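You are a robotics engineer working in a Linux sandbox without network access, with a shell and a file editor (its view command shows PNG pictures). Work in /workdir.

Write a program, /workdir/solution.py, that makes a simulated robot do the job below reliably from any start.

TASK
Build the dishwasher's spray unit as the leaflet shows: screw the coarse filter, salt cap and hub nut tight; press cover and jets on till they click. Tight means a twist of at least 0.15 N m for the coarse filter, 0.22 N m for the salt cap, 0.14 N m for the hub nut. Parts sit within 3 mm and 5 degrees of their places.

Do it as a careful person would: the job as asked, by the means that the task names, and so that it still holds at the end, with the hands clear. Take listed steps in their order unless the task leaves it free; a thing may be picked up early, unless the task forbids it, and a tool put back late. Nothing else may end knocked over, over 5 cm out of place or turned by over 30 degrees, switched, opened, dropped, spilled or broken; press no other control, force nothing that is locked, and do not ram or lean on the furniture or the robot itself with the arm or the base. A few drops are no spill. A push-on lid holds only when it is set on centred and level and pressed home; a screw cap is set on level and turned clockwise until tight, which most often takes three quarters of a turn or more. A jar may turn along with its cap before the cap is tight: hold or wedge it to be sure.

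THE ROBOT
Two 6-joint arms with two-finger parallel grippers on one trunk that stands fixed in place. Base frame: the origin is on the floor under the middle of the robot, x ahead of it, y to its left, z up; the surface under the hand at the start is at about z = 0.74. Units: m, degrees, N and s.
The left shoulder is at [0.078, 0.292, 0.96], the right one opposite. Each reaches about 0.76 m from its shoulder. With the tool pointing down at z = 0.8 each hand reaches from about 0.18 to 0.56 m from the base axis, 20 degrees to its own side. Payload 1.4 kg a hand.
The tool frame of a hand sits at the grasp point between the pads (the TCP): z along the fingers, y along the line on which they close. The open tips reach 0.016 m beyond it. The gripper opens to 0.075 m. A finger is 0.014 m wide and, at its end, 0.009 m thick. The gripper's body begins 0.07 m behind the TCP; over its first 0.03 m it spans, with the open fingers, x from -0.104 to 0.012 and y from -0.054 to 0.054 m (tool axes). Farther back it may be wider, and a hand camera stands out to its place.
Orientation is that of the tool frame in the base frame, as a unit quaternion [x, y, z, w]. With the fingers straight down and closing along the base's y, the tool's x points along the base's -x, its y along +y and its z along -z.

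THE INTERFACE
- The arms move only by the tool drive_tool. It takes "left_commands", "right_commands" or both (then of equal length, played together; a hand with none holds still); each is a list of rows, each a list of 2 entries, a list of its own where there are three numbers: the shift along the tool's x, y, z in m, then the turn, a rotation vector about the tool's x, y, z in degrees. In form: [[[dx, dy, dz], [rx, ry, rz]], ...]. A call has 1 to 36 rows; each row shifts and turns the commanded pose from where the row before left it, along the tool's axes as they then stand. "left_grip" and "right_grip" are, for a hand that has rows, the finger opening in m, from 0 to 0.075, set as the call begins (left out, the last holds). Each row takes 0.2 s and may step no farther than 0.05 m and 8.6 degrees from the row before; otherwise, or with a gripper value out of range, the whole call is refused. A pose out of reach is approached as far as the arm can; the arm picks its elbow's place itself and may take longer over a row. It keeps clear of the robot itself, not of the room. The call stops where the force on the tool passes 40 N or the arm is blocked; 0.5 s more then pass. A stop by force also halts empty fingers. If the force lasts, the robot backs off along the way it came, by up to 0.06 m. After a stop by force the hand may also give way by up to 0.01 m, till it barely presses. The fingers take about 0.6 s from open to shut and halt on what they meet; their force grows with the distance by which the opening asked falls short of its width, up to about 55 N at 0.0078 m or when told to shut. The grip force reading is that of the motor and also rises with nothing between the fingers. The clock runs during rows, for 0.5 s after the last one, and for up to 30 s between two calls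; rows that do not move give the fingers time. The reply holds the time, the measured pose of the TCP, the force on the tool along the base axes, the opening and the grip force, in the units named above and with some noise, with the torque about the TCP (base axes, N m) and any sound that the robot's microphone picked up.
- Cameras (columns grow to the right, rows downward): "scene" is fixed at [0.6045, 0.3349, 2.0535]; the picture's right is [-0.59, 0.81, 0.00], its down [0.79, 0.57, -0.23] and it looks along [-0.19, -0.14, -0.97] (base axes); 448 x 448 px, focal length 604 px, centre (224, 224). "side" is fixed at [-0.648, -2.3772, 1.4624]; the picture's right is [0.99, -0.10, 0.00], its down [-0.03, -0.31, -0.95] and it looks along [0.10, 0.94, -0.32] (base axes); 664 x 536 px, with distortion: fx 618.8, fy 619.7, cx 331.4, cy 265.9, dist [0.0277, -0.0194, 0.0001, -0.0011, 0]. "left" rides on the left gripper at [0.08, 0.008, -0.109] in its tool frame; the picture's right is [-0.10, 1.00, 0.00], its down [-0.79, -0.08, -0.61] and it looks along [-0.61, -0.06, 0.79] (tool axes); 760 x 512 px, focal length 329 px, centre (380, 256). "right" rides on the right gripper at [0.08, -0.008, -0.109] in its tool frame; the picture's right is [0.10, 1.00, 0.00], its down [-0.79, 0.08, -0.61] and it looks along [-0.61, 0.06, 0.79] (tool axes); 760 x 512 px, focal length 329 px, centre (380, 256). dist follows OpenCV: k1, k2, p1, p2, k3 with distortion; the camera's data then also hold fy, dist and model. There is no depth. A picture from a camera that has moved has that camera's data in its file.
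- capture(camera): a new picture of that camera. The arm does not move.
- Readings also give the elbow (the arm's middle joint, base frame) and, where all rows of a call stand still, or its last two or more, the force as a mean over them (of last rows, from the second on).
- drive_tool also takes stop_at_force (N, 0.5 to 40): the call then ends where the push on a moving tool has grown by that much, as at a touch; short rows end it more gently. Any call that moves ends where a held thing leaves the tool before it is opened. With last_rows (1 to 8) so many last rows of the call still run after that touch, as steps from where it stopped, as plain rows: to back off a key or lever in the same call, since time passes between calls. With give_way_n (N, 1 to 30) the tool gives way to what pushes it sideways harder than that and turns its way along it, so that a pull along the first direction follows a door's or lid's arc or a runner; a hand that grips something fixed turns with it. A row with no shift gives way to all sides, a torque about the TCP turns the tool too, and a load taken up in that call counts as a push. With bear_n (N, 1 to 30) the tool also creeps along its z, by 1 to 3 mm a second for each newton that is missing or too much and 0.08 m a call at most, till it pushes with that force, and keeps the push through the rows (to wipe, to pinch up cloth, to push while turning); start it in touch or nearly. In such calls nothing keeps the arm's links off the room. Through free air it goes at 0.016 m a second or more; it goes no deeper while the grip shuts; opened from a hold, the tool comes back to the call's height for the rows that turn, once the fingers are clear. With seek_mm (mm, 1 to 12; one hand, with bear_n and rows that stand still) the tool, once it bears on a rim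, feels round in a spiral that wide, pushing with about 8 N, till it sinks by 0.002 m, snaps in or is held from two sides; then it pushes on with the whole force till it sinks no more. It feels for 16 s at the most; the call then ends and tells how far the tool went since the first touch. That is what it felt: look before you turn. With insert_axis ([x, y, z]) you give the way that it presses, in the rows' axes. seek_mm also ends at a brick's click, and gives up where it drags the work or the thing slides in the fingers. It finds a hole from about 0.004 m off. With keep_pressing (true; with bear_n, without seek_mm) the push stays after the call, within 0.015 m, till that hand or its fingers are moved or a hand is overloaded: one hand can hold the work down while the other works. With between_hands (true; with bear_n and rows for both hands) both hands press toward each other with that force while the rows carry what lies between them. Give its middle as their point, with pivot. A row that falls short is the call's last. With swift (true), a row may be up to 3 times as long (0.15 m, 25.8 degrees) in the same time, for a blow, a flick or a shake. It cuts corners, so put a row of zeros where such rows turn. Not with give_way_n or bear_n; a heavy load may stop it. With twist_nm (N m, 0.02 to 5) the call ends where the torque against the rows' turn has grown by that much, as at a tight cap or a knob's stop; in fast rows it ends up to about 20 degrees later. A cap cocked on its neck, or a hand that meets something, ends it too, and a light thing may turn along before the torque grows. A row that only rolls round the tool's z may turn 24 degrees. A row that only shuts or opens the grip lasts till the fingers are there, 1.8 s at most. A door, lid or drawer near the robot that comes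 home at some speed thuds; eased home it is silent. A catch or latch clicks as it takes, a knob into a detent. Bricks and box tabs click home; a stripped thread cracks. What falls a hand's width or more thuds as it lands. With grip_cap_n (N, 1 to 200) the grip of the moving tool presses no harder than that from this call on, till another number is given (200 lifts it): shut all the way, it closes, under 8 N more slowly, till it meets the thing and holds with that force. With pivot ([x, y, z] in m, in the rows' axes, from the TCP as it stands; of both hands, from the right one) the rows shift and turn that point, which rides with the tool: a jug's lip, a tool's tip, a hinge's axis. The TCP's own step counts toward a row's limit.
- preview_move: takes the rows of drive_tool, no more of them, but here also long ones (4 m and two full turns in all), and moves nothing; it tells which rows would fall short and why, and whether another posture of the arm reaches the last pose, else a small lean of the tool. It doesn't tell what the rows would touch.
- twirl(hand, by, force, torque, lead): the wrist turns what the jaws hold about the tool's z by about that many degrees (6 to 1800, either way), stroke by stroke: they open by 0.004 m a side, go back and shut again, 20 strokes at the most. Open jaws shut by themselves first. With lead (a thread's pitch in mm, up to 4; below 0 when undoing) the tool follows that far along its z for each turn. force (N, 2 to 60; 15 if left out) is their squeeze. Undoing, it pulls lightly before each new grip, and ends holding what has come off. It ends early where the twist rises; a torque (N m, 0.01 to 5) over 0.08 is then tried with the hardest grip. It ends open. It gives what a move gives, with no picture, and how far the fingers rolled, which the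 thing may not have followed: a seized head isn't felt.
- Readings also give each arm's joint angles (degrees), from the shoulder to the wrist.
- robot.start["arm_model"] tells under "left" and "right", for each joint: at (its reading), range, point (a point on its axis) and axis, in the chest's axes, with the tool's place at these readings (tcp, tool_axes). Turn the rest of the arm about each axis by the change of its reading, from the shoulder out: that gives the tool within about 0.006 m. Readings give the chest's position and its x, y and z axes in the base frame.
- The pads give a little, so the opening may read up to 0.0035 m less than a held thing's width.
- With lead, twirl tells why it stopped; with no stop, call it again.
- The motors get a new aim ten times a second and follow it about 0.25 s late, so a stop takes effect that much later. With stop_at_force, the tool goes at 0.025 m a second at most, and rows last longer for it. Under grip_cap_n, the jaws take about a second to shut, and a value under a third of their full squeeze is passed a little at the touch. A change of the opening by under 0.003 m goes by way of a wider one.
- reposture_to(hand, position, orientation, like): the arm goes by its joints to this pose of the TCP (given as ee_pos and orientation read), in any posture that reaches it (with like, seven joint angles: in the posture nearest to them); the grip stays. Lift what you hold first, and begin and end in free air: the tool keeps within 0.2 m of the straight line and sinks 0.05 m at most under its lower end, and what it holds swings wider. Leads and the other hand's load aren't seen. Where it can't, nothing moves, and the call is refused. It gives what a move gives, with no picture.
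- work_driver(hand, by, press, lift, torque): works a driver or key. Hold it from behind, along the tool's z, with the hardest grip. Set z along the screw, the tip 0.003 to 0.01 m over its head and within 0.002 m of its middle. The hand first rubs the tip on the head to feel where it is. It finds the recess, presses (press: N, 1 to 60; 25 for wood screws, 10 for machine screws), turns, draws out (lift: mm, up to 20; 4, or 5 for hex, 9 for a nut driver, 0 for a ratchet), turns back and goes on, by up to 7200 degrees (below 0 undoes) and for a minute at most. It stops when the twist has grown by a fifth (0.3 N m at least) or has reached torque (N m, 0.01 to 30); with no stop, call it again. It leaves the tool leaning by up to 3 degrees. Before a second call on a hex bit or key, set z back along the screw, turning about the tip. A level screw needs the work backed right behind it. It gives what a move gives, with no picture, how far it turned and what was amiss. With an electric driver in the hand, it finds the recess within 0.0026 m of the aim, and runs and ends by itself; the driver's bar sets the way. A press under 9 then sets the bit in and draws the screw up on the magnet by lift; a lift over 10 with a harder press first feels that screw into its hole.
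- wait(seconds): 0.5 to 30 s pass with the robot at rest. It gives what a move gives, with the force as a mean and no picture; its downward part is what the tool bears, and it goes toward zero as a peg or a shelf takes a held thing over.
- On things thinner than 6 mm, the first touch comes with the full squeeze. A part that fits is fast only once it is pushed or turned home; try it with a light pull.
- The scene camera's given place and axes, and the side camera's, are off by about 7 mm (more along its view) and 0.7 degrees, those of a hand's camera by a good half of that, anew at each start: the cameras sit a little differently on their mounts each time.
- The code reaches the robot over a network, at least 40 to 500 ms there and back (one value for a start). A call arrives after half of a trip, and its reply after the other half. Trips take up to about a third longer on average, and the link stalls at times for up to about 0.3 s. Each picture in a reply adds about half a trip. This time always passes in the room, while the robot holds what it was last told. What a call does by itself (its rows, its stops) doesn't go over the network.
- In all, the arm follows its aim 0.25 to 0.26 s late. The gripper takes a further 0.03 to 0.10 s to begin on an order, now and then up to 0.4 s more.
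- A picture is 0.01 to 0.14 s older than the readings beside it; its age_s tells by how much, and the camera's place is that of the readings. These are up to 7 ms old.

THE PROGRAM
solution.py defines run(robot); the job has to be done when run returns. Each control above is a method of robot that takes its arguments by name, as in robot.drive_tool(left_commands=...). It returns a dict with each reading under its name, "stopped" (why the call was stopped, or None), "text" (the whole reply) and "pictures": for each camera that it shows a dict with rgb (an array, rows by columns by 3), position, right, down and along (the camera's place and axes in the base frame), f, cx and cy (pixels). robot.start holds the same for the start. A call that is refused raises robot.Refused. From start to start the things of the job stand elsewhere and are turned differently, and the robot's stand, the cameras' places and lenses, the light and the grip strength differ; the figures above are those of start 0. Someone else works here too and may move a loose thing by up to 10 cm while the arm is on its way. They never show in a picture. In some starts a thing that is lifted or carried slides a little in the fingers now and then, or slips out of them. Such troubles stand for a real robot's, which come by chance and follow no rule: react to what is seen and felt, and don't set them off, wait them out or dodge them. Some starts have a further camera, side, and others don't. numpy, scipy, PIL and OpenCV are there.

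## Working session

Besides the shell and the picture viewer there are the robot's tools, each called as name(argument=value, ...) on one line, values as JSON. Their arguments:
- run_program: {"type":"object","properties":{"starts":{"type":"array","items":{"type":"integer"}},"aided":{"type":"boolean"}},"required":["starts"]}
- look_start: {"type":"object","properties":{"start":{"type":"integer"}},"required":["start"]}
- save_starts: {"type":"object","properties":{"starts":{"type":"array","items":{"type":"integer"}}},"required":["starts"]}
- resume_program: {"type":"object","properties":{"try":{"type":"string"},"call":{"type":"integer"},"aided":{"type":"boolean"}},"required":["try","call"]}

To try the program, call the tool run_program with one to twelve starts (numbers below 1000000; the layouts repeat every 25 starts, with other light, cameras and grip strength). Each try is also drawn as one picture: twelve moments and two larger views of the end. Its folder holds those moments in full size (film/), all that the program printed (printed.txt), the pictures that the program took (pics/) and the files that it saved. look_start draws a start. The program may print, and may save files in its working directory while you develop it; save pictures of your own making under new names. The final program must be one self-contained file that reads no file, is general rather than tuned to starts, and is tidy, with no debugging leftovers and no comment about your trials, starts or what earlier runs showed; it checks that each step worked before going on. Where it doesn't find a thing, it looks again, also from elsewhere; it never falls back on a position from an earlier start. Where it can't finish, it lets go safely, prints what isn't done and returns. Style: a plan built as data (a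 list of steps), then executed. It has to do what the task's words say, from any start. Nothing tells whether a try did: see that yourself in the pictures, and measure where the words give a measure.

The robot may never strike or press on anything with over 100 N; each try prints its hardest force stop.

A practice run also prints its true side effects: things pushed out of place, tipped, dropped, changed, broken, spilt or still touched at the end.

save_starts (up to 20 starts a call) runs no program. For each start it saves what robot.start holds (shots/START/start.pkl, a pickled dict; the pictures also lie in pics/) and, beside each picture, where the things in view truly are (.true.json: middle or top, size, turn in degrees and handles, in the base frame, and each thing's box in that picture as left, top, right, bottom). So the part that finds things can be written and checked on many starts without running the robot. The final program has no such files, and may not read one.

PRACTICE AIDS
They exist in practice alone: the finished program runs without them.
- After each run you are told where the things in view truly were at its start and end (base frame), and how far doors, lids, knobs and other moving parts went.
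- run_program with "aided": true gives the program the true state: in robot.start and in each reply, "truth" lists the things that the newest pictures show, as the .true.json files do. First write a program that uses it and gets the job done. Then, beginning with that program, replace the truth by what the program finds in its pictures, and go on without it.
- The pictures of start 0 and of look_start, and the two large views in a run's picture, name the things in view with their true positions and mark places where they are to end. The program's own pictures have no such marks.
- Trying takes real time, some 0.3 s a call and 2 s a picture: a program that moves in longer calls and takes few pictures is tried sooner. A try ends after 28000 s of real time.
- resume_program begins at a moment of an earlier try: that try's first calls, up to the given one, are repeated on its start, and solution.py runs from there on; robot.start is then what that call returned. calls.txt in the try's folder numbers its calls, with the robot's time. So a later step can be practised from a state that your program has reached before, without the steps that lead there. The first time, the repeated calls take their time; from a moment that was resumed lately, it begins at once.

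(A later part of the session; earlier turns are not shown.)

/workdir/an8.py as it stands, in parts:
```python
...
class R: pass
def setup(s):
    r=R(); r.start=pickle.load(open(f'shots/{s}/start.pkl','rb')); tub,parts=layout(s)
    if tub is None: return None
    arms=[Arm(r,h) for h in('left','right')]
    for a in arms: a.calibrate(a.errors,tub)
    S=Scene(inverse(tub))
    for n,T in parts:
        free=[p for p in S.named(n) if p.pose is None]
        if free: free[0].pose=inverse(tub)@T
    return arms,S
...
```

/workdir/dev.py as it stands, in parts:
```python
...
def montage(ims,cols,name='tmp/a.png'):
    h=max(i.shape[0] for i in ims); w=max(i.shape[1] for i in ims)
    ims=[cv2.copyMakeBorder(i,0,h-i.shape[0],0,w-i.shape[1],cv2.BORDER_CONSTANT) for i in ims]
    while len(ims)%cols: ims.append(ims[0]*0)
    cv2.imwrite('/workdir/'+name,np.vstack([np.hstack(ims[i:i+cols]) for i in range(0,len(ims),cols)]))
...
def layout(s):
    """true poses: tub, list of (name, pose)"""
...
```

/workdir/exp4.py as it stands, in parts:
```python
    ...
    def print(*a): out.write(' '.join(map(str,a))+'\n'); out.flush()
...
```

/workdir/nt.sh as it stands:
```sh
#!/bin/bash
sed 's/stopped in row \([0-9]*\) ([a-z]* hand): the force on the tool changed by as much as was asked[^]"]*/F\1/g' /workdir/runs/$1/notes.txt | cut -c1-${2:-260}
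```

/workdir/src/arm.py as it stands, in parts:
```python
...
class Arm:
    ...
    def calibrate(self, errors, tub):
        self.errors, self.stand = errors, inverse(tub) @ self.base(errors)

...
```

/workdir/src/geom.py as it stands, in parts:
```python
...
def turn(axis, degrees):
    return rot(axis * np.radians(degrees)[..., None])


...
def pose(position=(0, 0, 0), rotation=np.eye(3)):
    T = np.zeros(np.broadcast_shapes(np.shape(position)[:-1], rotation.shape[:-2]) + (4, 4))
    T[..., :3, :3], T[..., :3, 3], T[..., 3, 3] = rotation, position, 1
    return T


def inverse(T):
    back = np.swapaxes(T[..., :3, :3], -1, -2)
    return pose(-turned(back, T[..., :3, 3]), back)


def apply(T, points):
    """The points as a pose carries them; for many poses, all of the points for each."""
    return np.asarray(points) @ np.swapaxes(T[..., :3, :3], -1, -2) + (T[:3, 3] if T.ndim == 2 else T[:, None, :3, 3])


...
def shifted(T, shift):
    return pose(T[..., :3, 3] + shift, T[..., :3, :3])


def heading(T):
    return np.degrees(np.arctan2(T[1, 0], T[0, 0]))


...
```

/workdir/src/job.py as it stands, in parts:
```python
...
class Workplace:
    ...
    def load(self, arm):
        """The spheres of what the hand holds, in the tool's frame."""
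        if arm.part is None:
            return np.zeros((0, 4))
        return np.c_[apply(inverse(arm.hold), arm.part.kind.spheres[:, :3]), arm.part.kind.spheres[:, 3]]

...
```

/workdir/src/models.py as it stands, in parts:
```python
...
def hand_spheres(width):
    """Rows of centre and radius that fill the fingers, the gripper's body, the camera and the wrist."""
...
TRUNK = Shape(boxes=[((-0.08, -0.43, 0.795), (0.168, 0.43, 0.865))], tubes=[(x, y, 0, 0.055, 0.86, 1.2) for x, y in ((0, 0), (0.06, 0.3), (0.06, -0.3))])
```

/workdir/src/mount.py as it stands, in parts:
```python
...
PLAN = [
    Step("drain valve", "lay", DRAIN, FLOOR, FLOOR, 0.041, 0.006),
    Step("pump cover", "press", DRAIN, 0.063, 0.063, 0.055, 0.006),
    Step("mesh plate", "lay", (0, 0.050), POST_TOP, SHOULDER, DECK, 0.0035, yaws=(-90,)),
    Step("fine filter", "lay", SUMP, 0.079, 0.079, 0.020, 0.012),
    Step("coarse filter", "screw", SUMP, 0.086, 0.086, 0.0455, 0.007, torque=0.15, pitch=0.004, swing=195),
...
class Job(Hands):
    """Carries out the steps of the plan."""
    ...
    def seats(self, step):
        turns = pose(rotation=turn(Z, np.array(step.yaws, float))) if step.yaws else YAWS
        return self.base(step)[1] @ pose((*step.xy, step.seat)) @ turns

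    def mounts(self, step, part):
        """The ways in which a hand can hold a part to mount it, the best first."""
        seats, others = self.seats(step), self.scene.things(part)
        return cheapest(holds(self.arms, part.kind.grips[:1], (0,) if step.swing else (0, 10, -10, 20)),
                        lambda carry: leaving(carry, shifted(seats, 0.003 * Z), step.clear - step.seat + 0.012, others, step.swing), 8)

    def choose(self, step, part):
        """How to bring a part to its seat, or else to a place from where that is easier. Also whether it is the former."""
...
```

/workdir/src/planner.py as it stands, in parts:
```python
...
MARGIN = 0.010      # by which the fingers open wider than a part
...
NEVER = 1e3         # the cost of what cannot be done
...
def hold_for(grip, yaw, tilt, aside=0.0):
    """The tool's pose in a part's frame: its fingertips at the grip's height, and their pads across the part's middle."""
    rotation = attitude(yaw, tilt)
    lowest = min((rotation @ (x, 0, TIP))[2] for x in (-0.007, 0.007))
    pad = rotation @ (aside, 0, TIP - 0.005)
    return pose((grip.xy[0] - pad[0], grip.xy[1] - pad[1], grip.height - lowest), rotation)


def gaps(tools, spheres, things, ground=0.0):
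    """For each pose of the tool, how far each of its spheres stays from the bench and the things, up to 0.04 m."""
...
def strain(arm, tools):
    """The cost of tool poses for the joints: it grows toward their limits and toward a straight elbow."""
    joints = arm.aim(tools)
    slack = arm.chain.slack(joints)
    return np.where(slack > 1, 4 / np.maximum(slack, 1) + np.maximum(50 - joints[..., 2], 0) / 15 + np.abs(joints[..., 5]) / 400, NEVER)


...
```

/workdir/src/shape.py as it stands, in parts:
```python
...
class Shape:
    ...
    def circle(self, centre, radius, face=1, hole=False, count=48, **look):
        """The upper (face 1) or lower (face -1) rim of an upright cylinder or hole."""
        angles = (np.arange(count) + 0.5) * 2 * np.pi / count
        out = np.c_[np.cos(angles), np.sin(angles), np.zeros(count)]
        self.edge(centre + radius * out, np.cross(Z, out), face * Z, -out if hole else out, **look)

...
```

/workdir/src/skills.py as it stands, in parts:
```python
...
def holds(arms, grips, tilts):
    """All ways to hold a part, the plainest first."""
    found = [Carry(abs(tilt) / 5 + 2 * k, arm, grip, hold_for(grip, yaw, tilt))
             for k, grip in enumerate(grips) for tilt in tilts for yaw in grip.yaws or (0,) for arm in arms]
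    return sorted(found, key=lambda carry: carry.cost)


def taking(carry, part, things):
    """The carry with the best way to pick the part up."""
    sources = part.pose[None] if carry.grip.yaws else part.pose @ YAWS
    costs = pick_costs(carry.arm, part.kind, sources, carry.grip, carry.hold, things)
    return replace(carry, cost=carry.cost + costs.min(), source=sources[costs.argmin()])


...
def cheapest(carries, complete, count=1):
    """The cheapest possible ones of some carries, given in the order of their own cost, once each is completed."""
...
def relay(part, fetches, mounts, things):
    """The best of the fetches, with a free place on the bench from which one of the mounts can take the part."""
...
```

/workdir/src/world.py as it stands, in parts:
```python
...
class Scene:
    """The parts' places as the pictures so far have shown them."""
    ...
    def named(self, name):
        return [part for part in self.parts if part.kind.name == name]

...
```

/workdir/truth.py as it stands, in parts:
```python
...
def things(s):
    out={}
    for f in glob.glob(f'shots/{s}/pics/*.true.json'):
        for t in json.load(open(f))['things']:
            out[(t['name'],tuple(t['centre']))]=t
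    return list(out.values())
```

look_start(start=4)

```text
time_s: 0.0
left_ee_pos: [0.3072, 0.2993, 1.0148]
left_orientation: [-0.003, 1.0, -0.002, 0.002]
left_wrist_force: [0.0, 0.0, 0.6]
left_moment: [-0.01, -0.02, 0.0]
left_width: 0.0749
left_gripper_force: 0.1
left_joint angles: [0.0, 4.4, 0.0, 92.0, 83.4, 89.8, 0.3]
left_elbow: [0.0959, 0.3005, 1.2248]
right_ee_pos: [0.3016, -0.254, 1.0154]
right_orientation: [-0.001, 1.0, 0.002, 0.0]
right_wrist_force: [0.1, 0.0, 0.4]
right_moment: [0.0, 0.01, 0.01]
right_width: 0.0745
right_gripper_force: 0.1
right_joint angles: [9.0, 4.1, 0.0, 92.3, 83.6, 89.8, 8.9]
right_elbow: [0.1006, -0.2949, 1.2276]
chest position: [-0.0001, 0.0001, 0.9599]
chest axes: [[1.0, 0.0004, 0.0], [-0.0004, 1.0, 0.0], [0.0, 0.0, 1.0]]
head pan, tilt: [7.9, 62.0]
pictures: runs/031_start4/pics/000_scene.png, runs/031_start4/pics/000_right.png, runs/031_start4/pics/000_left.png, runs/031_start4/pics/000_side.png
```

```bash
cd /workdir; cat an9.py; ls runs | tail -30; ls shots/4 shots/4/pics; python3 -c "
import json;d=json.load(open('shots/4/pics/'+[f for f in __import__('os').listdir('shots/4/pics') if 'scene' in f and 'true' in f][0]));print(json.dumps(d)[:3000])"
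```

```text
from an8 import *
def best_grasp(arms,S,p,rolls=(0,),tilts=(0,10,-10,20,-20,30,40),margin=MARGIN):
    best=(-1,None); g=p.kind.grips[0]; sp=hand_spheres(g.width+margin); things=S.things(p)
    for roll in rolls:
      for tilt in tilts:
        H=hold_for(g,0,tilt); c=np.array([0,0,g.height+0.005]); H=pose(c,turn(X,float(roll)))@pose(-c)@H
        H[2,3]+=max(0,0.001-(apply(H,sp[:,:3])[:,2]-sp[:,3]).min())
        T=p.pose@YAWS@H; ways=np.stack([T@pose(-b*Z) for b in (0,.015,.04,.07)],1).reshape(-1,4,4)
        room=gaps(ways,sp,things,-1).min(1).reshape(36,4).min(1)
        for a in arms:
            r=np.where(strain(a,ways).reshape(36,4).max(1)<NEVER,room,-1); k=r.argmax()
            if r[k]>best[0]+0.0005: best=(r[k],(a.hand,roll,tilt,k*10))
    return '%.1f %s'%(best[0]*1000,best[1])
if __name__=='__main__':
  for s in range(25):
    x=setup(s)
    if x is None: print(s,'no tub'); continue
    arms,S=x; tub=inverse(S.fixed[3][1])
    for p in S.parts:
        if p.pose is None or not p.kind.grips or p.kind.period: continue
        r=best_grasp(arms,S,p,tilts=(0,10,20,-10))
        if float(r.split()[0])<3: print(s,'tub x %.2f'%tub[0,3],p.kind.name,'tub',np.round(p.pose[:2,3]*1000),'base x %.0f'%(apply(tub,p.pose[:3,3])[0]*1000),r,'| roll:',best_grasp(arms,S,p,(0,10,-10,20,-20,28,-28),margin=0.007),flush=True)
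013_start2
013_start7
014_start2
015_start2
016_start2
017_start2
018_start2
019_start2
020_start2
021_start2
022_start2
023_start2
024_start2
025_start2
025_start7
026_start7
027_start15
027_start7
028_start13
028_start14
028_start15
028_start7
029_start13
029_start14
029_start15
029_start18
029_start19
030_start13
030_start14
031_start4
shots/4:
pics
start.pkl

shots/4/pics:
000_left.json
000_left.png
000_left.true.json
000_right.json
000_right.png
000_right.true.json
000_scene.json
000_scene.png
000_scene.true.json
000_side.json
000_side.png
000_side.true.json
{"time_s": 0.0, "things": [{"name": "drain valve", "centre": [0.26, -0.131, 0.751], "size": [0.018, 0.018, 0.022], "yaw": -138.0, "tilt": 0, "foot_top_z": [0.74, 0.762]}, {"name": "mesh plate", "centre": [0.285, 0.321, 0.749], "size": [0.186, 0.136, 0.019], "yaw": -16.0, "tilt": 0, "foot_top_z": [0.74, 0.759], "box": [129, 218, 184, 268]}, {"name": "fine filter", "centre": [0.533, -0.076, 0.773], "size": [0.056, 0.056, 0.066], "yaw": -32.0, "tilt": 0, "foot_top_z": [0.74, 0.806], "box": [256, 189, 272, 209]}, {"name": "salt seal", "centre": [0.285, -0.215, 0.756], "size": [0.052, 0.052, 0.005], "yaw": -93.0, "tilt": 0, "foot_top_z": [0.754, 0.759], "box": [289, 254, 304, 268]}, {"name": "bearing washer", "centre": [0.281, -0.289, 0.757], "size": [0.034, 0.034, 0.006], "yaw": -93.0, "tilt": 0, "foot_top_z": [0.754, 0.76], "box": [312, 261, 322, 270]}, {"name": "spray arm", "centre": [0.457, 0.194, 0.749], "size": [0.3, 0.046, 0.018], "yaw": -82.0, "tilt": 0, "foot_top_z": [0.74, 0.758], "box": [163, 204, 233, 215]}, {"name": "pump cover", "centre": [0.481, 0.002, 0.748], "size": [0.032, 0.032, 0.016], "yaw": 100.0, "tilt": 0, "foot_top_z": [0.74, 0.756], "box": [240, 207, 247, 215]}, {"name": "coarse filter", "centre":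 [0.551, 0.174, 0.768], "size": [0.056, 0.056, 0.056], "yaw": -2.0, "tilt": 0, "foot_top_z": [0.74, 0.796], "box": [200, 182, 213, 198]}, {"name": "salt cap", "centre": [0.51, -0.178, 0.75], "size": [0.052, 0.052, 0.02], "yaw": 68.0, "tilt": 0, "foot_top_z": [0.74, 0.76], "box": [280, 204, 293, 216]}, {"name": "hub nut", "centre": [0.45, -0.299, 0.749], "size": [0.033, 0.033, 0.018], "yaw": -78.0, "tilt": 0, "foot_top_z": [0.74, 0.758], "box": [311, 222, 321, 231]}, {"name": "orange jet", "centre": [0.213, 0.09, 0.748], "size": [0.016, 0.016, 0.016], "yaw": 85.0, "tilt": 0, "foot_top_z": [0.74, 0.756]}, {"name": "orange jet", "centre": [0.314, -0.148, 0.748], "size": [0.016, 0.016, 0.016], "yaw": 128.0, "tilt": 0, "foot_top_z": [0.74, 0.756]}, {"name": "white jet", "centre": [0.212, -0.197, 0.746], "size": [0.016, 0.016, 0.013], "yaw": 97.0, "tilt": 0, "foot_top_z": [0.74, 0.753]}, {"name": "white jet", "centre": [0.204, 0.02, 0.746], "size": [0.016, 0.016, 0.013], "yaw": 69.0, "tilt": 0, "foot_top_z": [0.74, 0.753]}, {"name": "washer rest", "centre": [0.283, -0.247, 0.747], "size": [0.124, 0.064, 0.014], "yaw": -93.0, "tilt": 0, "foot_top_z": [0.74, 0.754], "box": [287, 253, 322, 276]}, {"name": "crumb catcher", "centre": [0.26, -0.375, 0.765], "size": [0.04, 0.04, 0.05], "yaw": -90.0, "tilt": 0, "foot_top_z": [0.74, 0.79], "box": [335, 268, 349, 281]}]}
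```

View /workdir/runs/031_start4/pics/000_side.png

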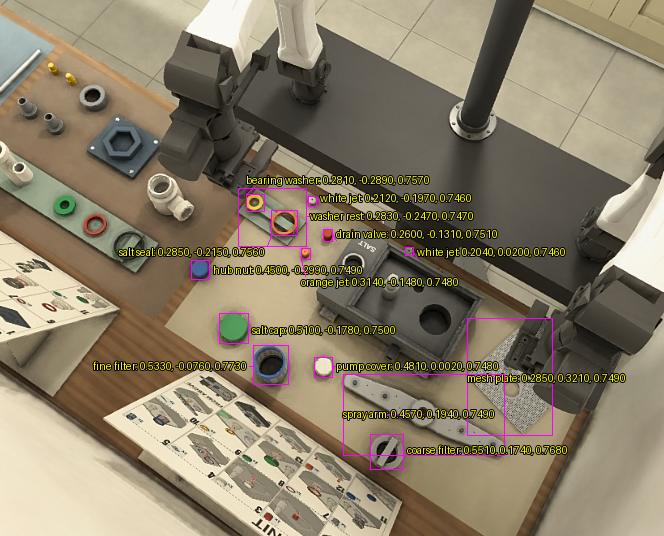

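View /workdir/runs/031_start4/pics/000_left.png

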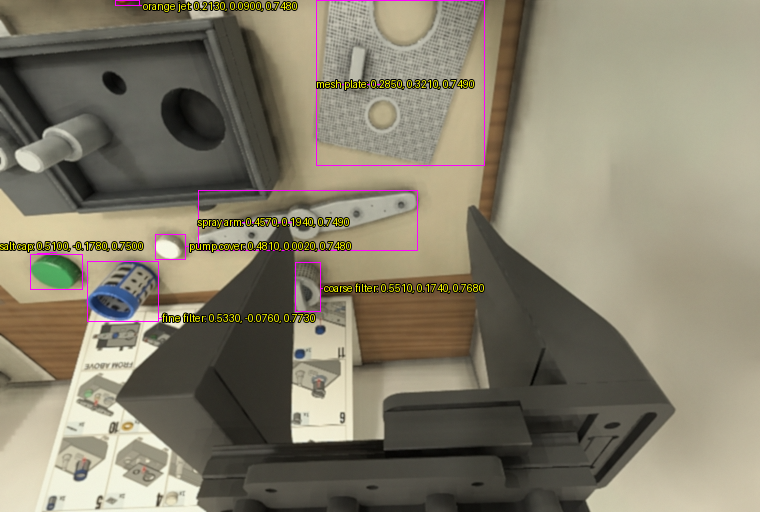

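View /workdir/runs/031_start4/pics/000_scene.png

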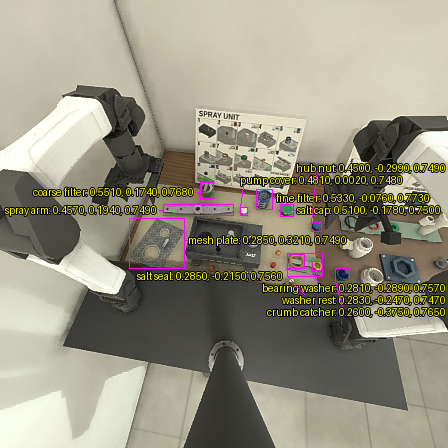

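```bash
cd /workdir; cat truth.py; cat > wp.py <<'EOF'
from an8 import *
def note(*a): pass
import dev; dev.note=note
def job(s):
    r=R(); r.start=pickle.load(open(f'shots/{s}/start.pkl','rb')); tub,parts=layout(s)
    if tub is None: tub=pose((.41,.185,.74),turn(Z,float(TUB19)))
    w=Job(r); w.calibration.place=np.r_[tub[:2,3],heading(tub)]
    for a in w.arms: a.calibrate(a.errors,tub)
    S=w.scene=Scene(inverse(tub))
    for n,T in parts:
        free=[p for p in S.named(n) if p.pose is None]
        if free: free[0].pose=inverse(tub)@T
    return w
TUB19=0
def draw_top(w,title='',sc=700,tools=()):
    tub=w.calibration.tub; im=np.full((int(.55*sc),int(1.1*sc),3),235,np.uint8)
    def px(P): return np.c_[(.55-P[...,1].ravel())*sc,(.65-P[...,0].ravel())*sc]
    cv2.rectangle(im,tuple(np.int32(px(np.array([.168,.43,0]))[0])),tuple(np.int32(px(np.array([0,-.43,0]))[0])),(90,90,90),-1)
    for shape,at in w.scene.things():
        if shape is TRUNK: continue
        T=tub@at; col=(0,0,0)
        for p in w.scene.parts:
            if p.pose is at: col={'orange jet':(0,120,255),'drain valve':(0,0,255),'salt cap':(0,160,0),'hub nut':(255,0,0),'fine filter':(255,120,0),'white jet':(200,0,200),'pump cover':(200,0,200)}.get(p.kind.name,(80,80,80))
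        for lo,hi in shape.boxes:
            P=apply(T,[(lo[0],lo[1],0),(hi[0],lo[1],0),(hi[0],hi[1],0),(lo[0],hi[1],0)]); cv2.polylines(im,[np.int32(px(P))],True,col,1,cv2.LINE_AA)
        for x,y,_,r,lo,hi in shape.tubes: cv2.circle(im,tuple(np.int32(px(apply(T,(x,y,0)))[0])),int(r*sc+.5),col,1 if r>.017 else -1,cv2.LINE_AA)
    return cv2.putText(im,title,(4,18),0,.6,(0,0,200),2)
if __name__=='__main__':
  for s in map(int,sys.argv[1:]):
    w=job(s); row=[]; t=time.process_time()
    for step in PLAN:
        parts=[p for p in w.scene.named(step.part) if p.loose and p.pose is not None]
        if not parts: row.append(step.part+':unknown'); continue
        part=min(parts,key=lambda part: np.linalg.norm(part.pose[:3,3]-w.seats(step)[0,:3,3])); txt=step.part.split()[0]+':'
        for k in range(3):
            try: c,direct=w.choose(step,part)
            except (Failure,IndexError) as f: txt+='FAIL'+str(np.round(part.pose[:2,3]*1000)); break
            txt+='%s%.0f'%(c.arm.hand[0].upper() if direct else c.arm.hand[0],c.cost)
            if direct: break
            part.pose=c.target
        part.pose,part.loose=w.seats(step)[0],False
        row.append(txt)
    print(s,'%.0fs'%(time.process_time()-t),' '.join(row),flush=True)
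EOF
python3 - <<'EOF'
from dev import *
from truth import things
for k in (19,44):
    try:
        for t in things(k): print(k,t['name'],t['centre'],t['yaw'])
    except Exception as e: print(e)
EOF
grep -n "checkpoint\|look" runs/029_start19/notes.txt | head -5; python3 - <<'EOF'
import pickle,glob
f=sorted(glob.glob('/workdir/runs/029_start19/state_*.pkl'))[0]; print(pickle.load(open(f,'rb'))['place'])
EOF
```

```text
import json,glob,pickle,numpy as np
def things(s):
    out={}
    for f in glob.glob(f'shots/{s}/pics/*.true.json'):
        for t in json.load(open(f))['things']:
            out[(t['name'],tuple(t['centre']))]=t
    return list(out.values())
19 drain valve [0.449, -0.129, 0.751] 71.0
19 mesh plate [0.449, 0.465, 0.749] 134.0
19 fine filter [0.539, 0.199, 0.773] 4.0
19 salt seal [0.416, 0.01, 0.756] -108.0
19 bearing washer [0.393, -0.06, 0.757] -108.0
19 spray arm [0.627, 0.4, 0.749] -85.0
19 pump cover [0.316, -0.035, 0.748] 31.0
19 coarse filter [0.613, 0.024, 0.768] -46.0
19 salt cap [0.576, -0.089, 0.75] 31.0
19 hub nut [0.385, -0.125, 0.749] 16.0
19 orange jet [0.308, 0.223, 0.748] 172.0
19 orange jet [0.331, -0.17, 0.748] 90.0
19 white jet [0.286, 0.054, 0.746] 91.0
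19 white jet [0.488, -0.129, 0.746] -6.0
19 trap bottom [0.36, -0.315, 0.768] -78.0
19 washer rest [0.406, -0.02, 0.747] -108.0
1:[2 1s] look left tub 0.98 299 [ 21.1 159.    3.9  -2.6  -2.2  -4.6]
2:[4 5s] look right tub 0.00 0 [0. 0. 0. 0. 0. 0.]
3:[8 16s] look left tub 0.92 250 [ 2.9  7.1  0.3  0.4 -0.2  0.1]
4:[11 24s] look left tub 0.96 339 [-0.6  2.8 -0.3  0.2 -0.2  0.1]
5:[14 30s] look left tub 0.95 318 [-0.4 -2.3 -0.  -0.1  0.2 -0.3]
[ 0.41112117  0.18476142 -0.39436234]
```

```bash
cd /workdir; sed -i 's/^TUB19=0/TUB19=-0.4/' wp.py; (python3 wp.py $(seq 0 12) > tmp/w0.txt 2>&1 &  python3 wp.py $(seq 13 24) > tmp/w1.txt 2>&1; wait); cat tmp/w0.txt tmp/w1.txt
python3 - <<'EOF'
from wp import *
montage([draw_top(job(s),str(s),450) for s in range(25)],4)
EOF
```

```text
0 14s drain:L5 pump:L4 mesh:L8 fine:L6 coarse:l8L3 salt:L3 salt:r9L3 bearing:L2 spray:L3 hub:L3 orange:FAIL[-93.  42.] orange:R10 white:L4 white:R5
1 10s drain:L5 pump:L4 mesh:L4 fine:L5 coarse:l6L3 salt:L3 salt:r5L3 bearing:L5 spray:L3 hub:L3 orange:L4 orange:R3 white:r7L3 white:R5
2 7s drain:L5 pump:L7 mesh:L4 fine:L4 coarse:r5L3 salt:L3 salt:r7L2 bearing:L4 spray:L3 hub:L4 orange:L3 orange:L3 white:L4 white:R3
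3 12s drain:L5 pump:R11 mesh:L5 fine:FAIL[ 197. -144.] coarse:FAIL[108. -36.] salt:R5 salt:FAIL[  30. -300.] bearing:FAIL[  67. -225.] spray:FAIL[210. 169.] hub:FAIL[ -46. -197.] orange:l13L2 orange:R3 white:L3 white:R5
4 16s drain:R5 pump:L5 mesh:FAIL[-25. 286.] fine:R6 coarse:l5L3 salt:R3 salt:R4 bearing:R2 spray:L3 hub:R3 orange:FAIL[-97.  55.] orange:R3 white:FAIL[-106.  -15.] white:r10R3
5 11s drain:L5 pump:L6 mesh:L5 fine:r11L4 coarse:l6L3 salt:R3 salt:R5 bearing:R6 spray:L3 hub:r5L3 orange:FAIL[-83.  47.] orange:L5 white:L5 white:R3
6 5s drain:R6 pump:L6 mesh:L8 fine:L4 coarse:r8L4 salt:R3 salt:R5 bearing:R2 spray:L3 hub:L3 orange:FAIL[-101.   55.] orange:R5 white:R5 white:R3
7 14s drain:R7 pump:R12 mesh:L5 fine:r19L4 coarse:r5L4 salt:R3 salt:R6 bearing:R5 spray:L5 hub:r8L3 orange:r7L2 orange:R2 white:r13L4 white:r12R3
8 22s drain:L6 pump:r7L4 mesh:L4 fine:l10L4 coarse:r9L4 salt:L5 salt:L5 bearing:r10L5 spray:FAIL[217. 238.] hub:r10L3 orange:L2 orange:R3 white:FAIL[ 92. -29.] white:R9
9 16s drain:L7 pump:L5 mesh:L4 fine:L4 coarse:r12L4 salt:R4 salt:r10L3 bearing:r11L5 spray:FAIL[223. 219.] hub:L3 orange:L9 orange:L3 white:L3 white:R4
10 8s drain:R6 pump:r12R4 mesh:L7 fine:L4 coarse:r7L4 salt:R3 salt:R4 bearing:R2 spray:L3 hub:R5 orange:FAIL[-127.   39.] orange:L4 white:R6 white:R3
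11 14s drain:R7 pump:L7 mesh:L5 fine:l12L4 coarse:r11L4 salt:R3 salt:r13L3 bearing:R5 spray:FAIL[191. 232.] hub:L6 orange:r10L3 orange:R2 white:r9L4 white:R3
12 23s drain:R7 pump:FAIL[210. -96.] mesh:l10L5 fine:L6 coarse:r10L4 salt:R3 salt:r10L3 bearing:R5 spray:FAIL[210. 160.] hub:r6L4 orange:l12L2 orange:R3 white:r8L3 white:R3
13 8s drain:L5 pump:L5 mesh:L8 fine:L4 coarse:L5 salt:L3 salt:r6L2 bearing:L3 spray:L3 hub:r5L3 orange:L2 orange:L4 white:FAIL[  17. -123.] white:R3
14 14s drain:L5 pump:L7 mesh:L4 fine:L5 coarse:l11L3 salt:L3 salt:r13L3 bearing:L5 spray:L3 hub:r8L3 orange:r14L2 orange:R7 white:r8L3 white:R4
15 14s drain:L5 pump:l14L4 mesh:L5 fine:L8 coarse:r9L4 salt:R3 salt:R7 bearing:R5 spray:L6 hub:r8L3 orange:r9L2 orange:R2 white:r8L3 white:R3
16 14s drain:r18L6 pump:FAIL[ 215. -225.] mesh:L5 fine:FAIL[ 120. -237.] coarse:r5L4 salt:L6 salt:FAIL[121.  22.] bearing:r11L5 spray:FAIL[204. 204.] hub:r6L3 orange:L2 orange:R3 white:L5 white:R7
17 24s drain:L6 pump:L6 mesh:l9L4 fine:l11L4 coarse:l6L3 salt:R6 salt:L3 bearing:r10L5 spray:FAIL[205. 212.] hub:r6L3 orange:L11 orange:R3 white:L4 white:L3
18 7s drain:L5 pump:L5 mesh:L8 fine:L4 coarse:r5L4 salt:R3 salt:R4 bearing:R2 spray:L3 hub:R5 orange:FAIL[ -37. -119.] orange:R2 white:R5 white:R3
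19 12s drain:r7L5 pump:L4 mesh:L4 fine:L4 coarse:l10L3 salt:L3 salt:r11L3 bearing:L2 spray:FAIL[215. 217.] hub:L5 orange:L5 orange:R3 white:L3 white:R8
20 14s drain:L6 pump:R10 mesh:L8 fine:l10L4 coarse:r6L4 salt:R3 salt:r11L3 bearing:R5 spray:FAIL[204. 172.] hub:r7L4 orange:FAIL[ 91. -32.] orange:R3 white:L3 white:R9
21 6s drain:L7 pump:L7 mesh:L4 fine:L4 coarse:L4 salt:R3 salt:r10L3 bearing:R6 spray:L3 hub:L3 orange:L5 orange:R2 white:L5 white:L6
22 14s drain:R4 pump:r12R4 mesh:FAIL[ 29. 279.] fine:R5 coarse:FAIL[ -59. -138.] salt:R3 salt:R4 bearing:R2 spray:FAIL[184. 240.] hub:R3 orange:R9 orange:R2 white:R3 white jet:unknown
23 22s drain:R6 pump:R4 mesh:FAIL[-13. 260.] fine:r13L4 coarse:r13L4 salt:R4 salt:R4 bearing:R2 spray:FAIL[200. 189.] hub:r11L6 orange:FAIL[-82. -39.] orange:r10R2 white:r13L4 white:R3
24 9s drain:R7 pump:L4 mesh:L5 fine:L6 coarse:L3 salt:L3 salt:l7L2 bearing:L3 spray:L3 hub:r10L3 orange:r5L2 orange jet:unknown white:L3 white:R3
```

View /workdir/tmp/a.png

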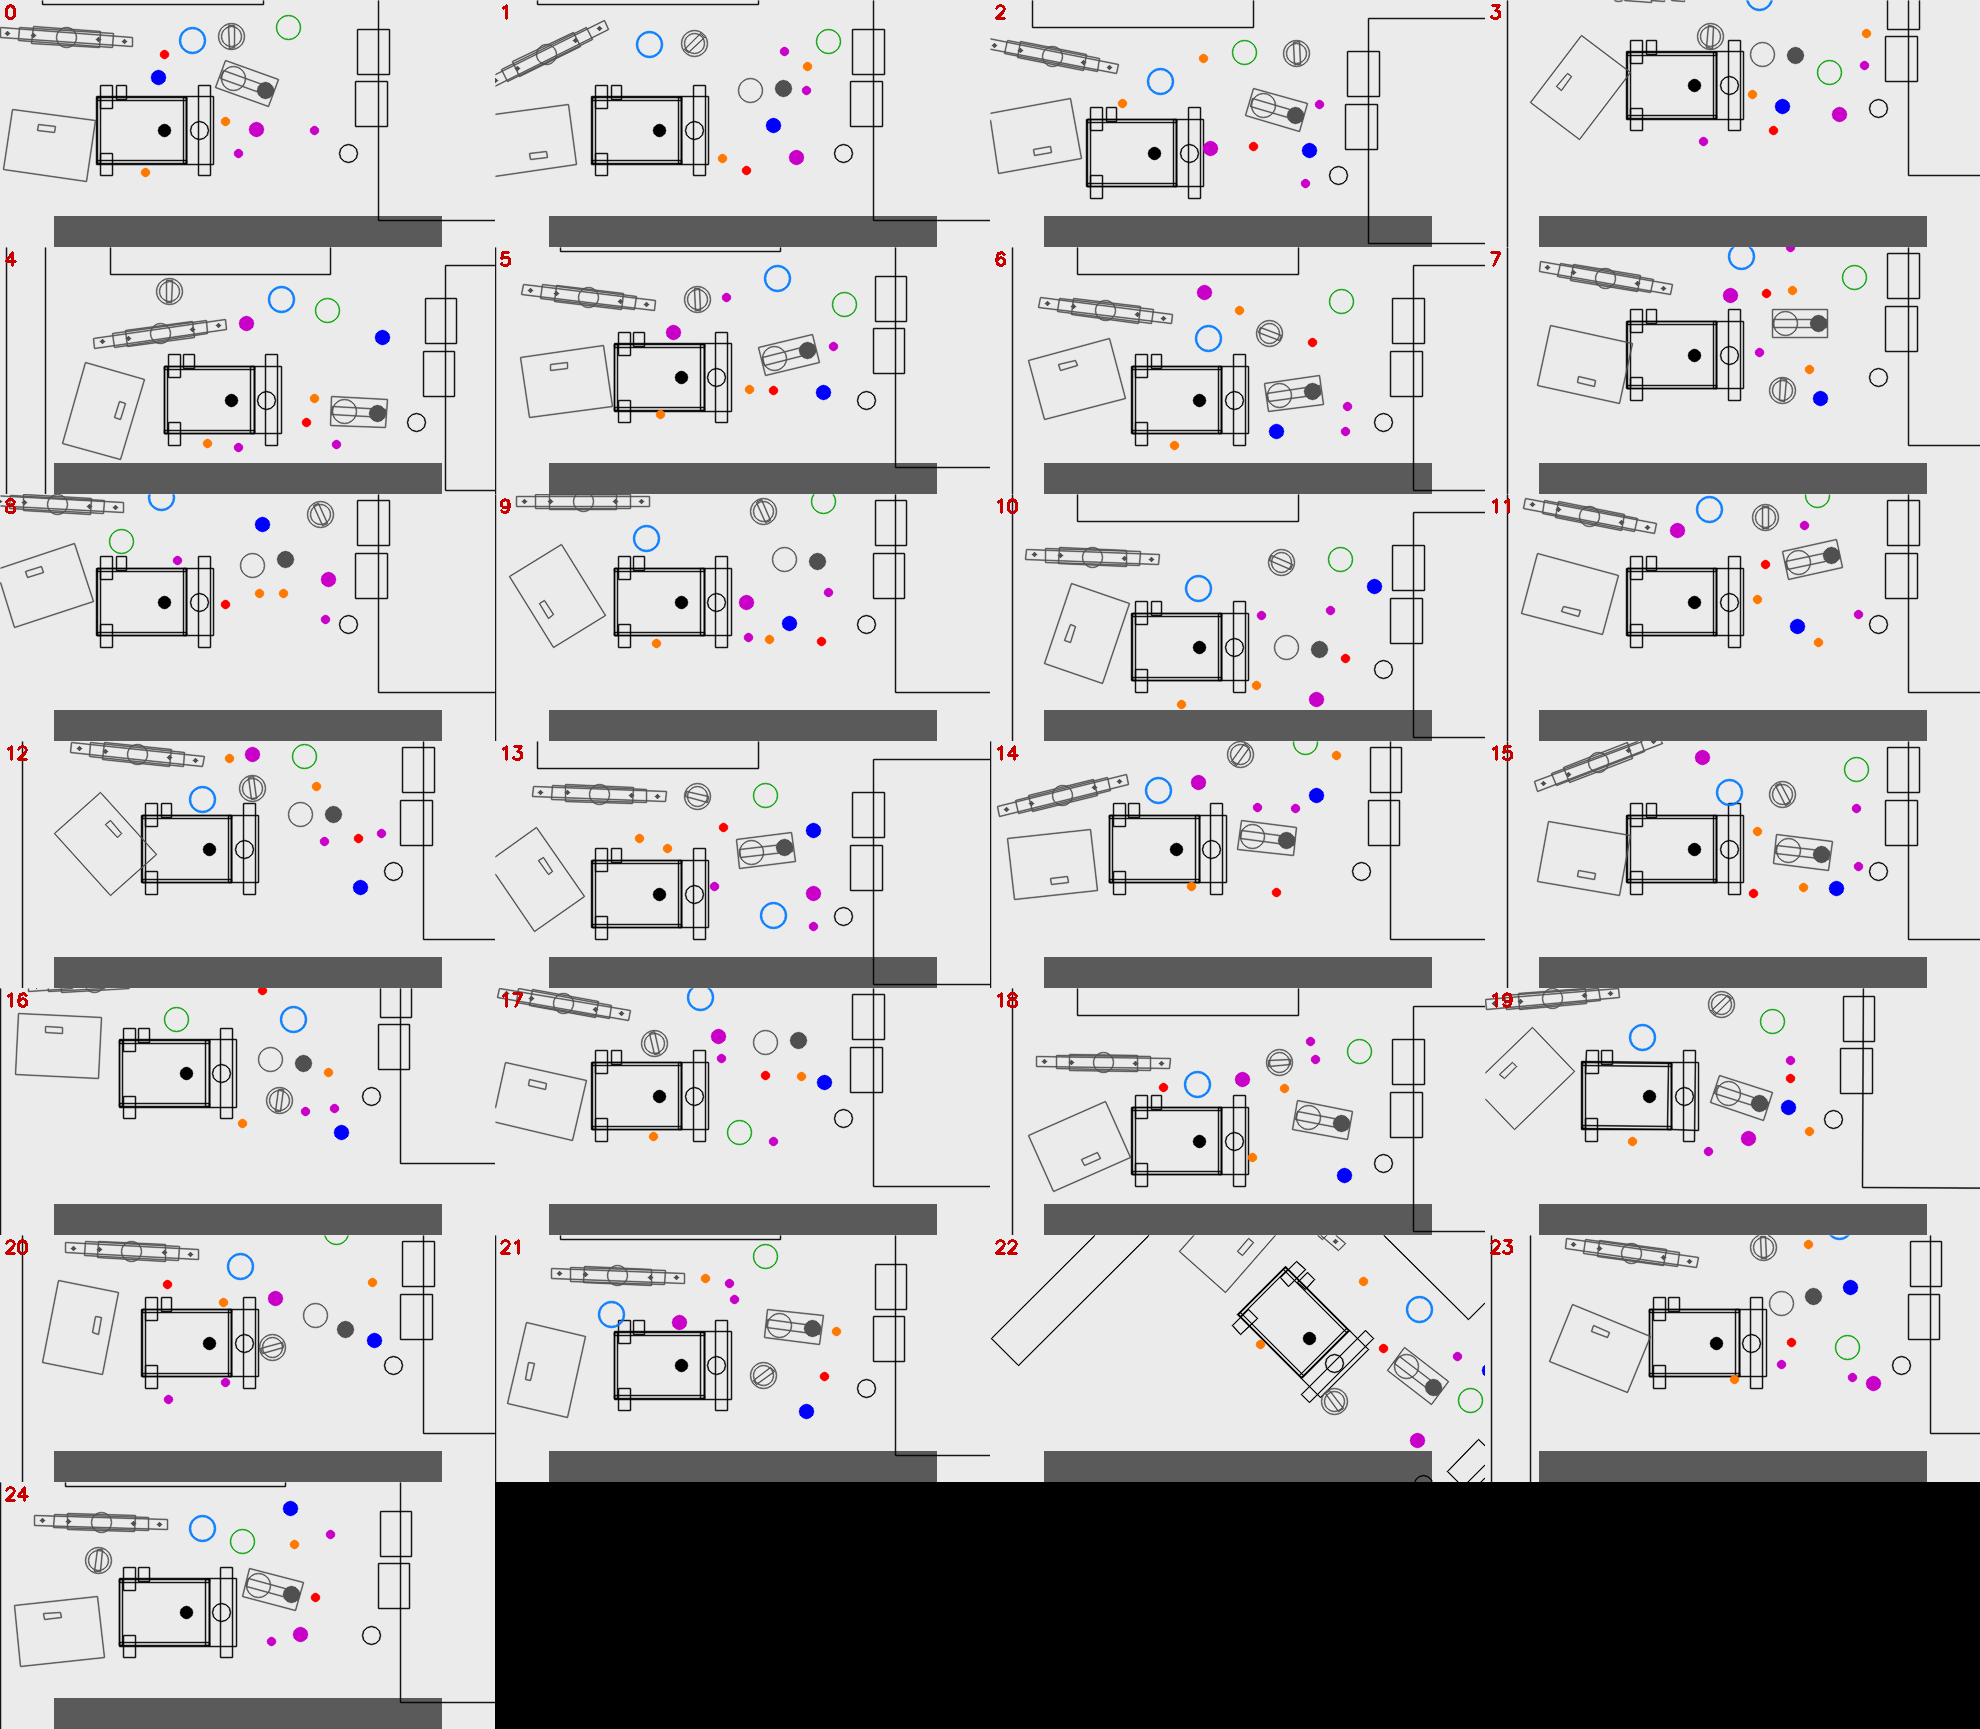

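```bash
cd /workdir; cat > an20.py <<'EOF'
from wp import *
for s,names in ((3,None),(16,None),(4,['mesh plate']),(22,['mesh plate','coarse filter']),(23,['mesh plate']),(12,['pump cover'])):
    w=job(s); print(s,np.round(w.calibration.place,3))
    for step in PLAN[:10]:
        part=w.scene.named(step.part)[0]
        if names is None or step.part in names:
            things=w.scene.things(); m=w.mounts(step,part)
            f=cheapest(holds(w.arms,part.kind.grips,(0,10,-10,20,-20,30,40)),lambda c:taking(c,part,things),3)
            r=relay(part,f,m[:2],w.scene.things(part))
            print('  ',step.part,np.round(apply(w.calibration.tub,part.pose[:3,3])[:2],3),'mounts',[(c.arm.hand[0],round(c.cost)) for c in m[:3]],'fetches',[(c.arm.hand[0],round(c.cost)) for c in f],'relay',r and round(r.cost))
        part.pose,part.loose=w.seats(step)[0],False
EOF
python3 an20.py
```

```text
3 [0.46 0.09 0.  ]
   drain valve [ 0.36 -0.09] mounts [('l', 3), ('l', 4), ('l', 4)] fetches [('r', 1), ('l', 2), ('r', 3)] relay 8
   pump cover [ 0.4  -0.24] mounts [('l', 2), ('l', 3), ('l', 3)] fetches [('r', 2), ('r', 4), ('r', 4)] relay None
   mesh plate [0.46 0.34] mounts [('l', 1), ('l', 3), ('l', 3)] fetches [('l', 4), ('l', 5), ('l', 6)] relay 6
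   fine filter [ 0.66 -0.06] mounts [('l', 2), ('l', 3), ('l', 4)] fetches [('r', 10)] relay None
   coarse filter [0.57 0.05] mounts [('l', 0), ('l', 0)] fetches [] relay None
   salt seal [ 0.53 -0.07] mounts [('r', 2), ('l', 2), ('r', 4)] fetches [('r', 3), ('r', 4), ('r', 5)] relay 15
   salt cap [ 0.49 -0.21] mounts [] fetches [('r', 2), ('r', 4), ('r', 4)] relay None
   bearing washer [ 0.53 -0.14] mounts [('l', 1), ('l', 2), ('l', 2)] fetches [('r', 2), ('r', 3), ('r', 4)] relay None
   spray arm [0.67 0.25] mounts [('l', 1), ('l', 1), ('l', 2)] fetches [] relay None
   hub nut [ 0.41 -0.11] mounts [('l', 2)] fetches [('r', 2), ('r', 4), ('r', 4)] relay None
16 [0.46 0.14 0.  ]
   drain valve [ 0.64 -0.03] mounts [('l', 3), ('l', 4), ('l', 4)] fetches [('r', 10)] relay 18
   pump cover [ 0.68 -0.09] mounts [('l', 2), ('l', 3), ('l', 3)] fetches [] relay None
   mesh plate [0.52 0.42] mounts [('l', 1), ('l', 2), ('l', 3)] fetches [('l', 4), ('l', 6), ('l', 6)] relay 7
   fine filter [ 0.58 -0.1 ] mounts [('l', 2), ('l', 3), ('l', 4)] fetches [('r', 7), ('r', 7), ('r', 7)] relay None
   coarse filter [ 0.4  -0.07] mounts [('l', 0), ('l', 0)] fetches [('r', 3), ('r', 4), ('r', 4)] relay 5
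   salt seal [ 0.49 -0.05] mounts [('l', 2), ('l', 3), ('l', 4)] fetches [('r', 2), ('r', 3), ('r', 3)] relay 12
   salt cap [0.58 0.16] mounts [('l', 2)] fetches [] relay None
   bearing washer [ 0.48 -0.12] mounts [('l', 0), ('l', 2), ('l', 2)] fetches [('r', 1), ('r', 3), ('r', 3)] relay 11
   spray arm [0.66 0.34] mounts [('l', 0), ('l', 0), ('l', 2)] fetches [] relay None
   hub nut [ 0.33 -0.21] mounts [('l', 1)] fetches [('r', 2), ('r', 4), ('r', 4)] relay 6
4 [0.31 0.04 0.  ]
   mesh plate [0.28 0.32] mounts [('r', 1), ('r', 2), ('r', 4)] fetches [('l', 4), ('l', 6), ('l', 8)] relay None
22 [  0.42  -0.16 -45.  ]
   mesh plate [0.64 0.02] mounts [('r', 0), ('r', 2), ('r', 4)] fetches [('l', 11)] relay None
   coarse filter [ 0.28 -0.21] mounts [] fetches [('r', 8), ('r', 9)] relay None
23 [0.41 0.04 0.  ]
   mesh plate [0.4  0.29] mounts [('r', 4), ('r', 4), ('l', 4)] fetches [('l', 4), ('l', 5), ('l', 5)] relay None
12 [0.41 0.09 0.  ]
   pump cover [ 0.62 -0.01] mounts [('l', 2), ('l', 3), ('l', 3)] fetches [] relay None
```

```bash
cd /workdir; cat exp12.py; ./nt.sh 030_start13 | tail -30; grep -l preview exp*.py; grep -h -A3 preview exp*.py | head -30
```

```text
def probe(w,label,width,cands,direction_of,far):
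    """cands: tool poses at which the conservative model is just clear; direction per candidate"""
    sp=hand_spheres(width); best=None
    for arm in w.arms:
        for T,d in cands:
            way=np.array([shifted(T,d*s) for s in (-0.015,0,far/2,far)])
            c=strain(arm,way).max()+2*arm.parked
            if c<NEVER and (best is None or c<best[0]) and gaps(way,sp,w.scene.things()[1:],-1).min()>0.012 and direction_of(T,d): best=c,arm,T,d
    if best is None: note('none',label); return
    c,arm,T,d=best
    w.travel(arm,shifted(T,-0.015*d+0.03*Z)); arm.go(shifted(T,-0.012*d),0.01,width); arm.settle(shifted(T,-0.012*d),0.001,3)
    for k in range(4):
        a=arm.tool; st=arm.go(shifted(T,d*(dot(a[:3,3]-T[:3,3],d)+0.035)),0.005,stop_at_force=7)
        if dot(arm.tool[:3,3]-a[:3,3],d)<0.001 : break
    note('PROBE',label,'went %.1f'%(1000*dot(arm.tool[:3,3]-T[:3,3],d)),mm(arm.tool,T),arm.force)
    LOG.append((label,arm.width,arm.tool,d)); pickle.dump(LOG,open('probes.pkl','wb'))
    arm.go(shifted(T,-0.012*d),0.01); arm.go(shifted(arm.tool,0.03*Z),0.015)
LOG=[]
def touchpose(R,p,d,sp,things,ground):
    Ts=pose(p-np.arange(0,0.2,0.002)[:,None]*d,R); g=gaps(Ts,sp,things,ground).min(1); return Ts[np.flatnonzero(g<0).max()+1] if (g<0).any() else Ts[0]
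def run(robot):
    w,tag=begin(robot,Job); w.survey(w.scene.parts,w.calibrate())
    job=int(round(w.calibration.place[0]*10))%2   # two layouts share the work
    width=0.026; sp=hand_spheres(width)
    walls=[((0.075,y),-X) for y in (0,0.05,0.1)]+[((-0.075,y),X) for y in (0,0.05,0.1)]+[((0,0.15),-Y)]
    def side(ang,h,width=0.026):
        c=[]
        for p,d in walls:
            R=attitude(angle_about(Z,X,d)+ang,0); c.append((touchpose(R,np.r_[p,h+TIP],d,hand_spheres(width),[(TUB,pose())],-1),d))
        probe(w,('side',ang,h,width),width,c,lambda T,d:True,0.04)
    def tilted(tilt,roll):
        c=[]
        for x in (-0.05,0.05,0.14,0.2):
          for y in (-0.3,-0.2,-0.1,0,0.1,0.22,0.3):
            for yaw in range(0,360,45):
                R=attitude(yaw,tilt)@turn(X,roll); z=-(apply(pose(rotation=R),sp[:,:3])[:,2]-sp[:,3]).min(); c.append((pose((x,y,z),R),-Z))
        probe(w,('tilt',tilt,roll),width,c,lambda T,d:gaps(T[None],sp,[(TUB,pose()),BENCH_EDGE],-1).min()>0.02,0.03)
    def onpost(x,y):
        c=[]
        for yaw in (0,180):
            R=attitude(yaw,0); p=-R@(x,y,0); c.append((touchpose(R,p*(1,1,0)+0.02*Z,-Z,sp,[(TUB,pose())],0),-Z))
        probe(w,('post',x,y),width,c,lambda T,d:True,0.015)
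    todo=[(side,a,h) for a in (180,90,135) for h in (0.06,0.045,0.03,0.018,0.005)]+[(side,0,0.03),(side,0,0.005),(side,90,0.005,0.06),(side,90,0.03,0.06)] if job else \
         [(tilted,t,r) for t,r in ((-30,0),(-40,0),(-50,0),(-60,0),(40,0),(50,0),(60,0),(70,0),(0,45),(0,60),(0,-60),(0,75),(-30,35),(35,35),(35,-35))]+[(onpost,x,y) for x,y in ((0.09,0),(0.10,0),(0.11,0),(0.09,0.025))]
    for f,*a in todo:
        try: f(*a)
        except Failure as e: note('failed',a,e)
[2 1s] look left tub 0.99 331 [-85.  178.5  -4.3  -0.9  -2.5   5.3]
[4 4s] look right tub 0.00 0 [0. 0. 0. 0. 0. 0.]
[8 16s] look left tub 0.87 241 [ 3.8  1.   1.1  0.4 -0.2 -0. ]
[11 25s] look left tub 0.97 315 [ 4.8 -2.4 -0.2 -0.1 -0.3  0.2]
[14 30s] look left tub 0.97 317 [-0.1 -1.7  0.1 -0.1 -0.  -0.3]
[19 42s] look right tub 0.89 291 [-7.2  5.  -2.6  1.1  1.5  0.5]
[23 52s] look right tub 0.93 267 [ 1.6  1.   1.2  0.3 -0.7 -0.3]
[26 58s] look right tub 0.92 306 [-1.9  0.7 -0.5 -0.   0.4  0.1]
[29 81s] look right tub 1.00 8 [ 2.7  0.7 -0.  -0.   0.   0.2]
[29 81s] survey right []
[38 101s] PROBE ('side', 180, 0.06, 0.026) went -1.8 [ 1.8 -0.3  1.1 -0.3 -6.6 -0.2] [-1.5, -1.0, 0.2]
[47 115s] PROBE ('side', 180, 0.045, 0.026) went -0.4 [ 0.4  0.7 -1.  -0.3 -4.3 -0.1] [-1.9, 1.5, 0.4]
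[54 127s] PROBE ('side', 180, 0.03, 0.026) went 5.2 [-5.2  0.  -0.3 -0.4 -6.6 -0.3] [1.0, -0.1, -0.7]
[61 142s] PROBE ('side', 180, 0.018, 0.026) went -2.0 [-1.1  2.  -0.3  3.4  0.4 -0.3] [-0.6, -0.4, 0.6]
[63 145s] none ('side', 180, 0.005, 0.026)
[69 158s] PROBE ('side', 90, 0.06, 0.026) went -1.0 [ 2.   1.   1.2  5.3 -0.1 -0.4] [-0.4, 0.7, 0.1]
[77 171s] PROBE ('side', 90, 0.045, 0.026) went -7.9 [-0.7  7.9  0.9  4.7  0.4 -0.3] [-0.2, 0.3, -0.7]
[86 185s] PROBE ('side', 90, 0.03, 0.026) went -10.4 [ 0.7 10.4  0.8  3.9 -0.  -0.3] [0.3, 1.1, 0.1]
[95 199s] PROBE ('side', 90, 0.018, 0.026) went -4.5 [ 0.8  4.5  1.4  2.5 -0.3 -0.4] [-0.4, 0.3, 0.2]
[97 202s] none ('side', 90, 0.005, 0.026)
[102 213s] PROBE ('side', 135, 0.06, 0.026) went -3.9 [ 3.9 -0.7  2.4 -0.6 -5.2 -0.4] [0.1, 1.0, -0.1]
[109 225s] PROBE ('side', 135, 0.045, 0.026) went -7.6 [ 7.6 -0.1  1.2 -0.8 -5.3  0.6] [-0.1, 0.5, 0.6]
[117 237s] PROBE ('side', 135, 0.03, 0.026) went -10.5 [10.5 -1.3 -0.6 -0.9 -3.9  0.2] [-0.7, -0.1, 0.3]
[128 257s] PROBE ('side', 135, 0.018, 0.026) went -9.1 [-0.1  9.1  1.6  4.2  0.2  0.7] [-0.5, 0.5, 0.5]
[130 260s] none ('side', 135, 0.005, 0.026)
[134 271s] PROBE ('side', 0, 0.03, 0.026) went -11.9 [-0.5 11.9  3.5  1.7  0.2 -0. ] [-0.3, 0.1, -0.5]
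[136 274s] none ('side', 0, 0.005, 0.026)
[136 274s] none ('side', 90, 0.005, 0.06)
[141 286s] PROBE ('side', 90, 0.03, 0.06) went -10.0 [-2.4 10.   1.5  4.1  0.8 -0.3] [0.6, 0.8, 0.6]
```

```bash
cd /workdir; cat > an21.py <<'EOF'
from wp import *
for s,k in ((22,4),(3,6),(3,9),(16,6),(16,9),(19,6)):
    w=job(s)
    for step in PLAN[:k]:
        part=w.scene.named(step.part)[0]; part.pose,part.loose=w.seats(step)[0],False
    step=PLAN[k]; part=w.scene.named(step.part)[0]; g=part.kind.grips[0]
    for a in w.arms:
        T=shifted(w.seats(step),0.003*Z)@hold_for(g,0,0)
        st=strain(a,T); st2=strain(a,shifted(T,(step.clear-step.seat+.012)*Z)); room=gaps(T,hand_spheres(g.width+MARGIN),w.scene.things(part)).min(1)
        print(s,step.part,a.hand,''.join('.' if x>=NEVER else ',' if y>=NEVER else 'x' if r<0 else 'o' for x,y,r in zip(st,st2,room)))
EOF
python3 an21.py
```

```text
22 coarse filter left ....................................
22 coarse filter right o,,,.......,,,,ooooo...........ooooo
3 salt cap left ...,oxxoo............oooo,..........
3 salt cap right ............,xoo............oooo,...
3 hub nut left ,ooooooooo...........ooooooooo,,,,,,
3 hub nut right ....................................
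16 salt cap left oooooxxooo...........oooooooooo,,,,,
16 salt cap right ....................................
16 hub nut left oooooooooo............oooooooooooooo
16 hub nut right ....................................
19 salt cap left oooooxxooo...........ooooooooooooooo
19 salt cap right .................,..................
```

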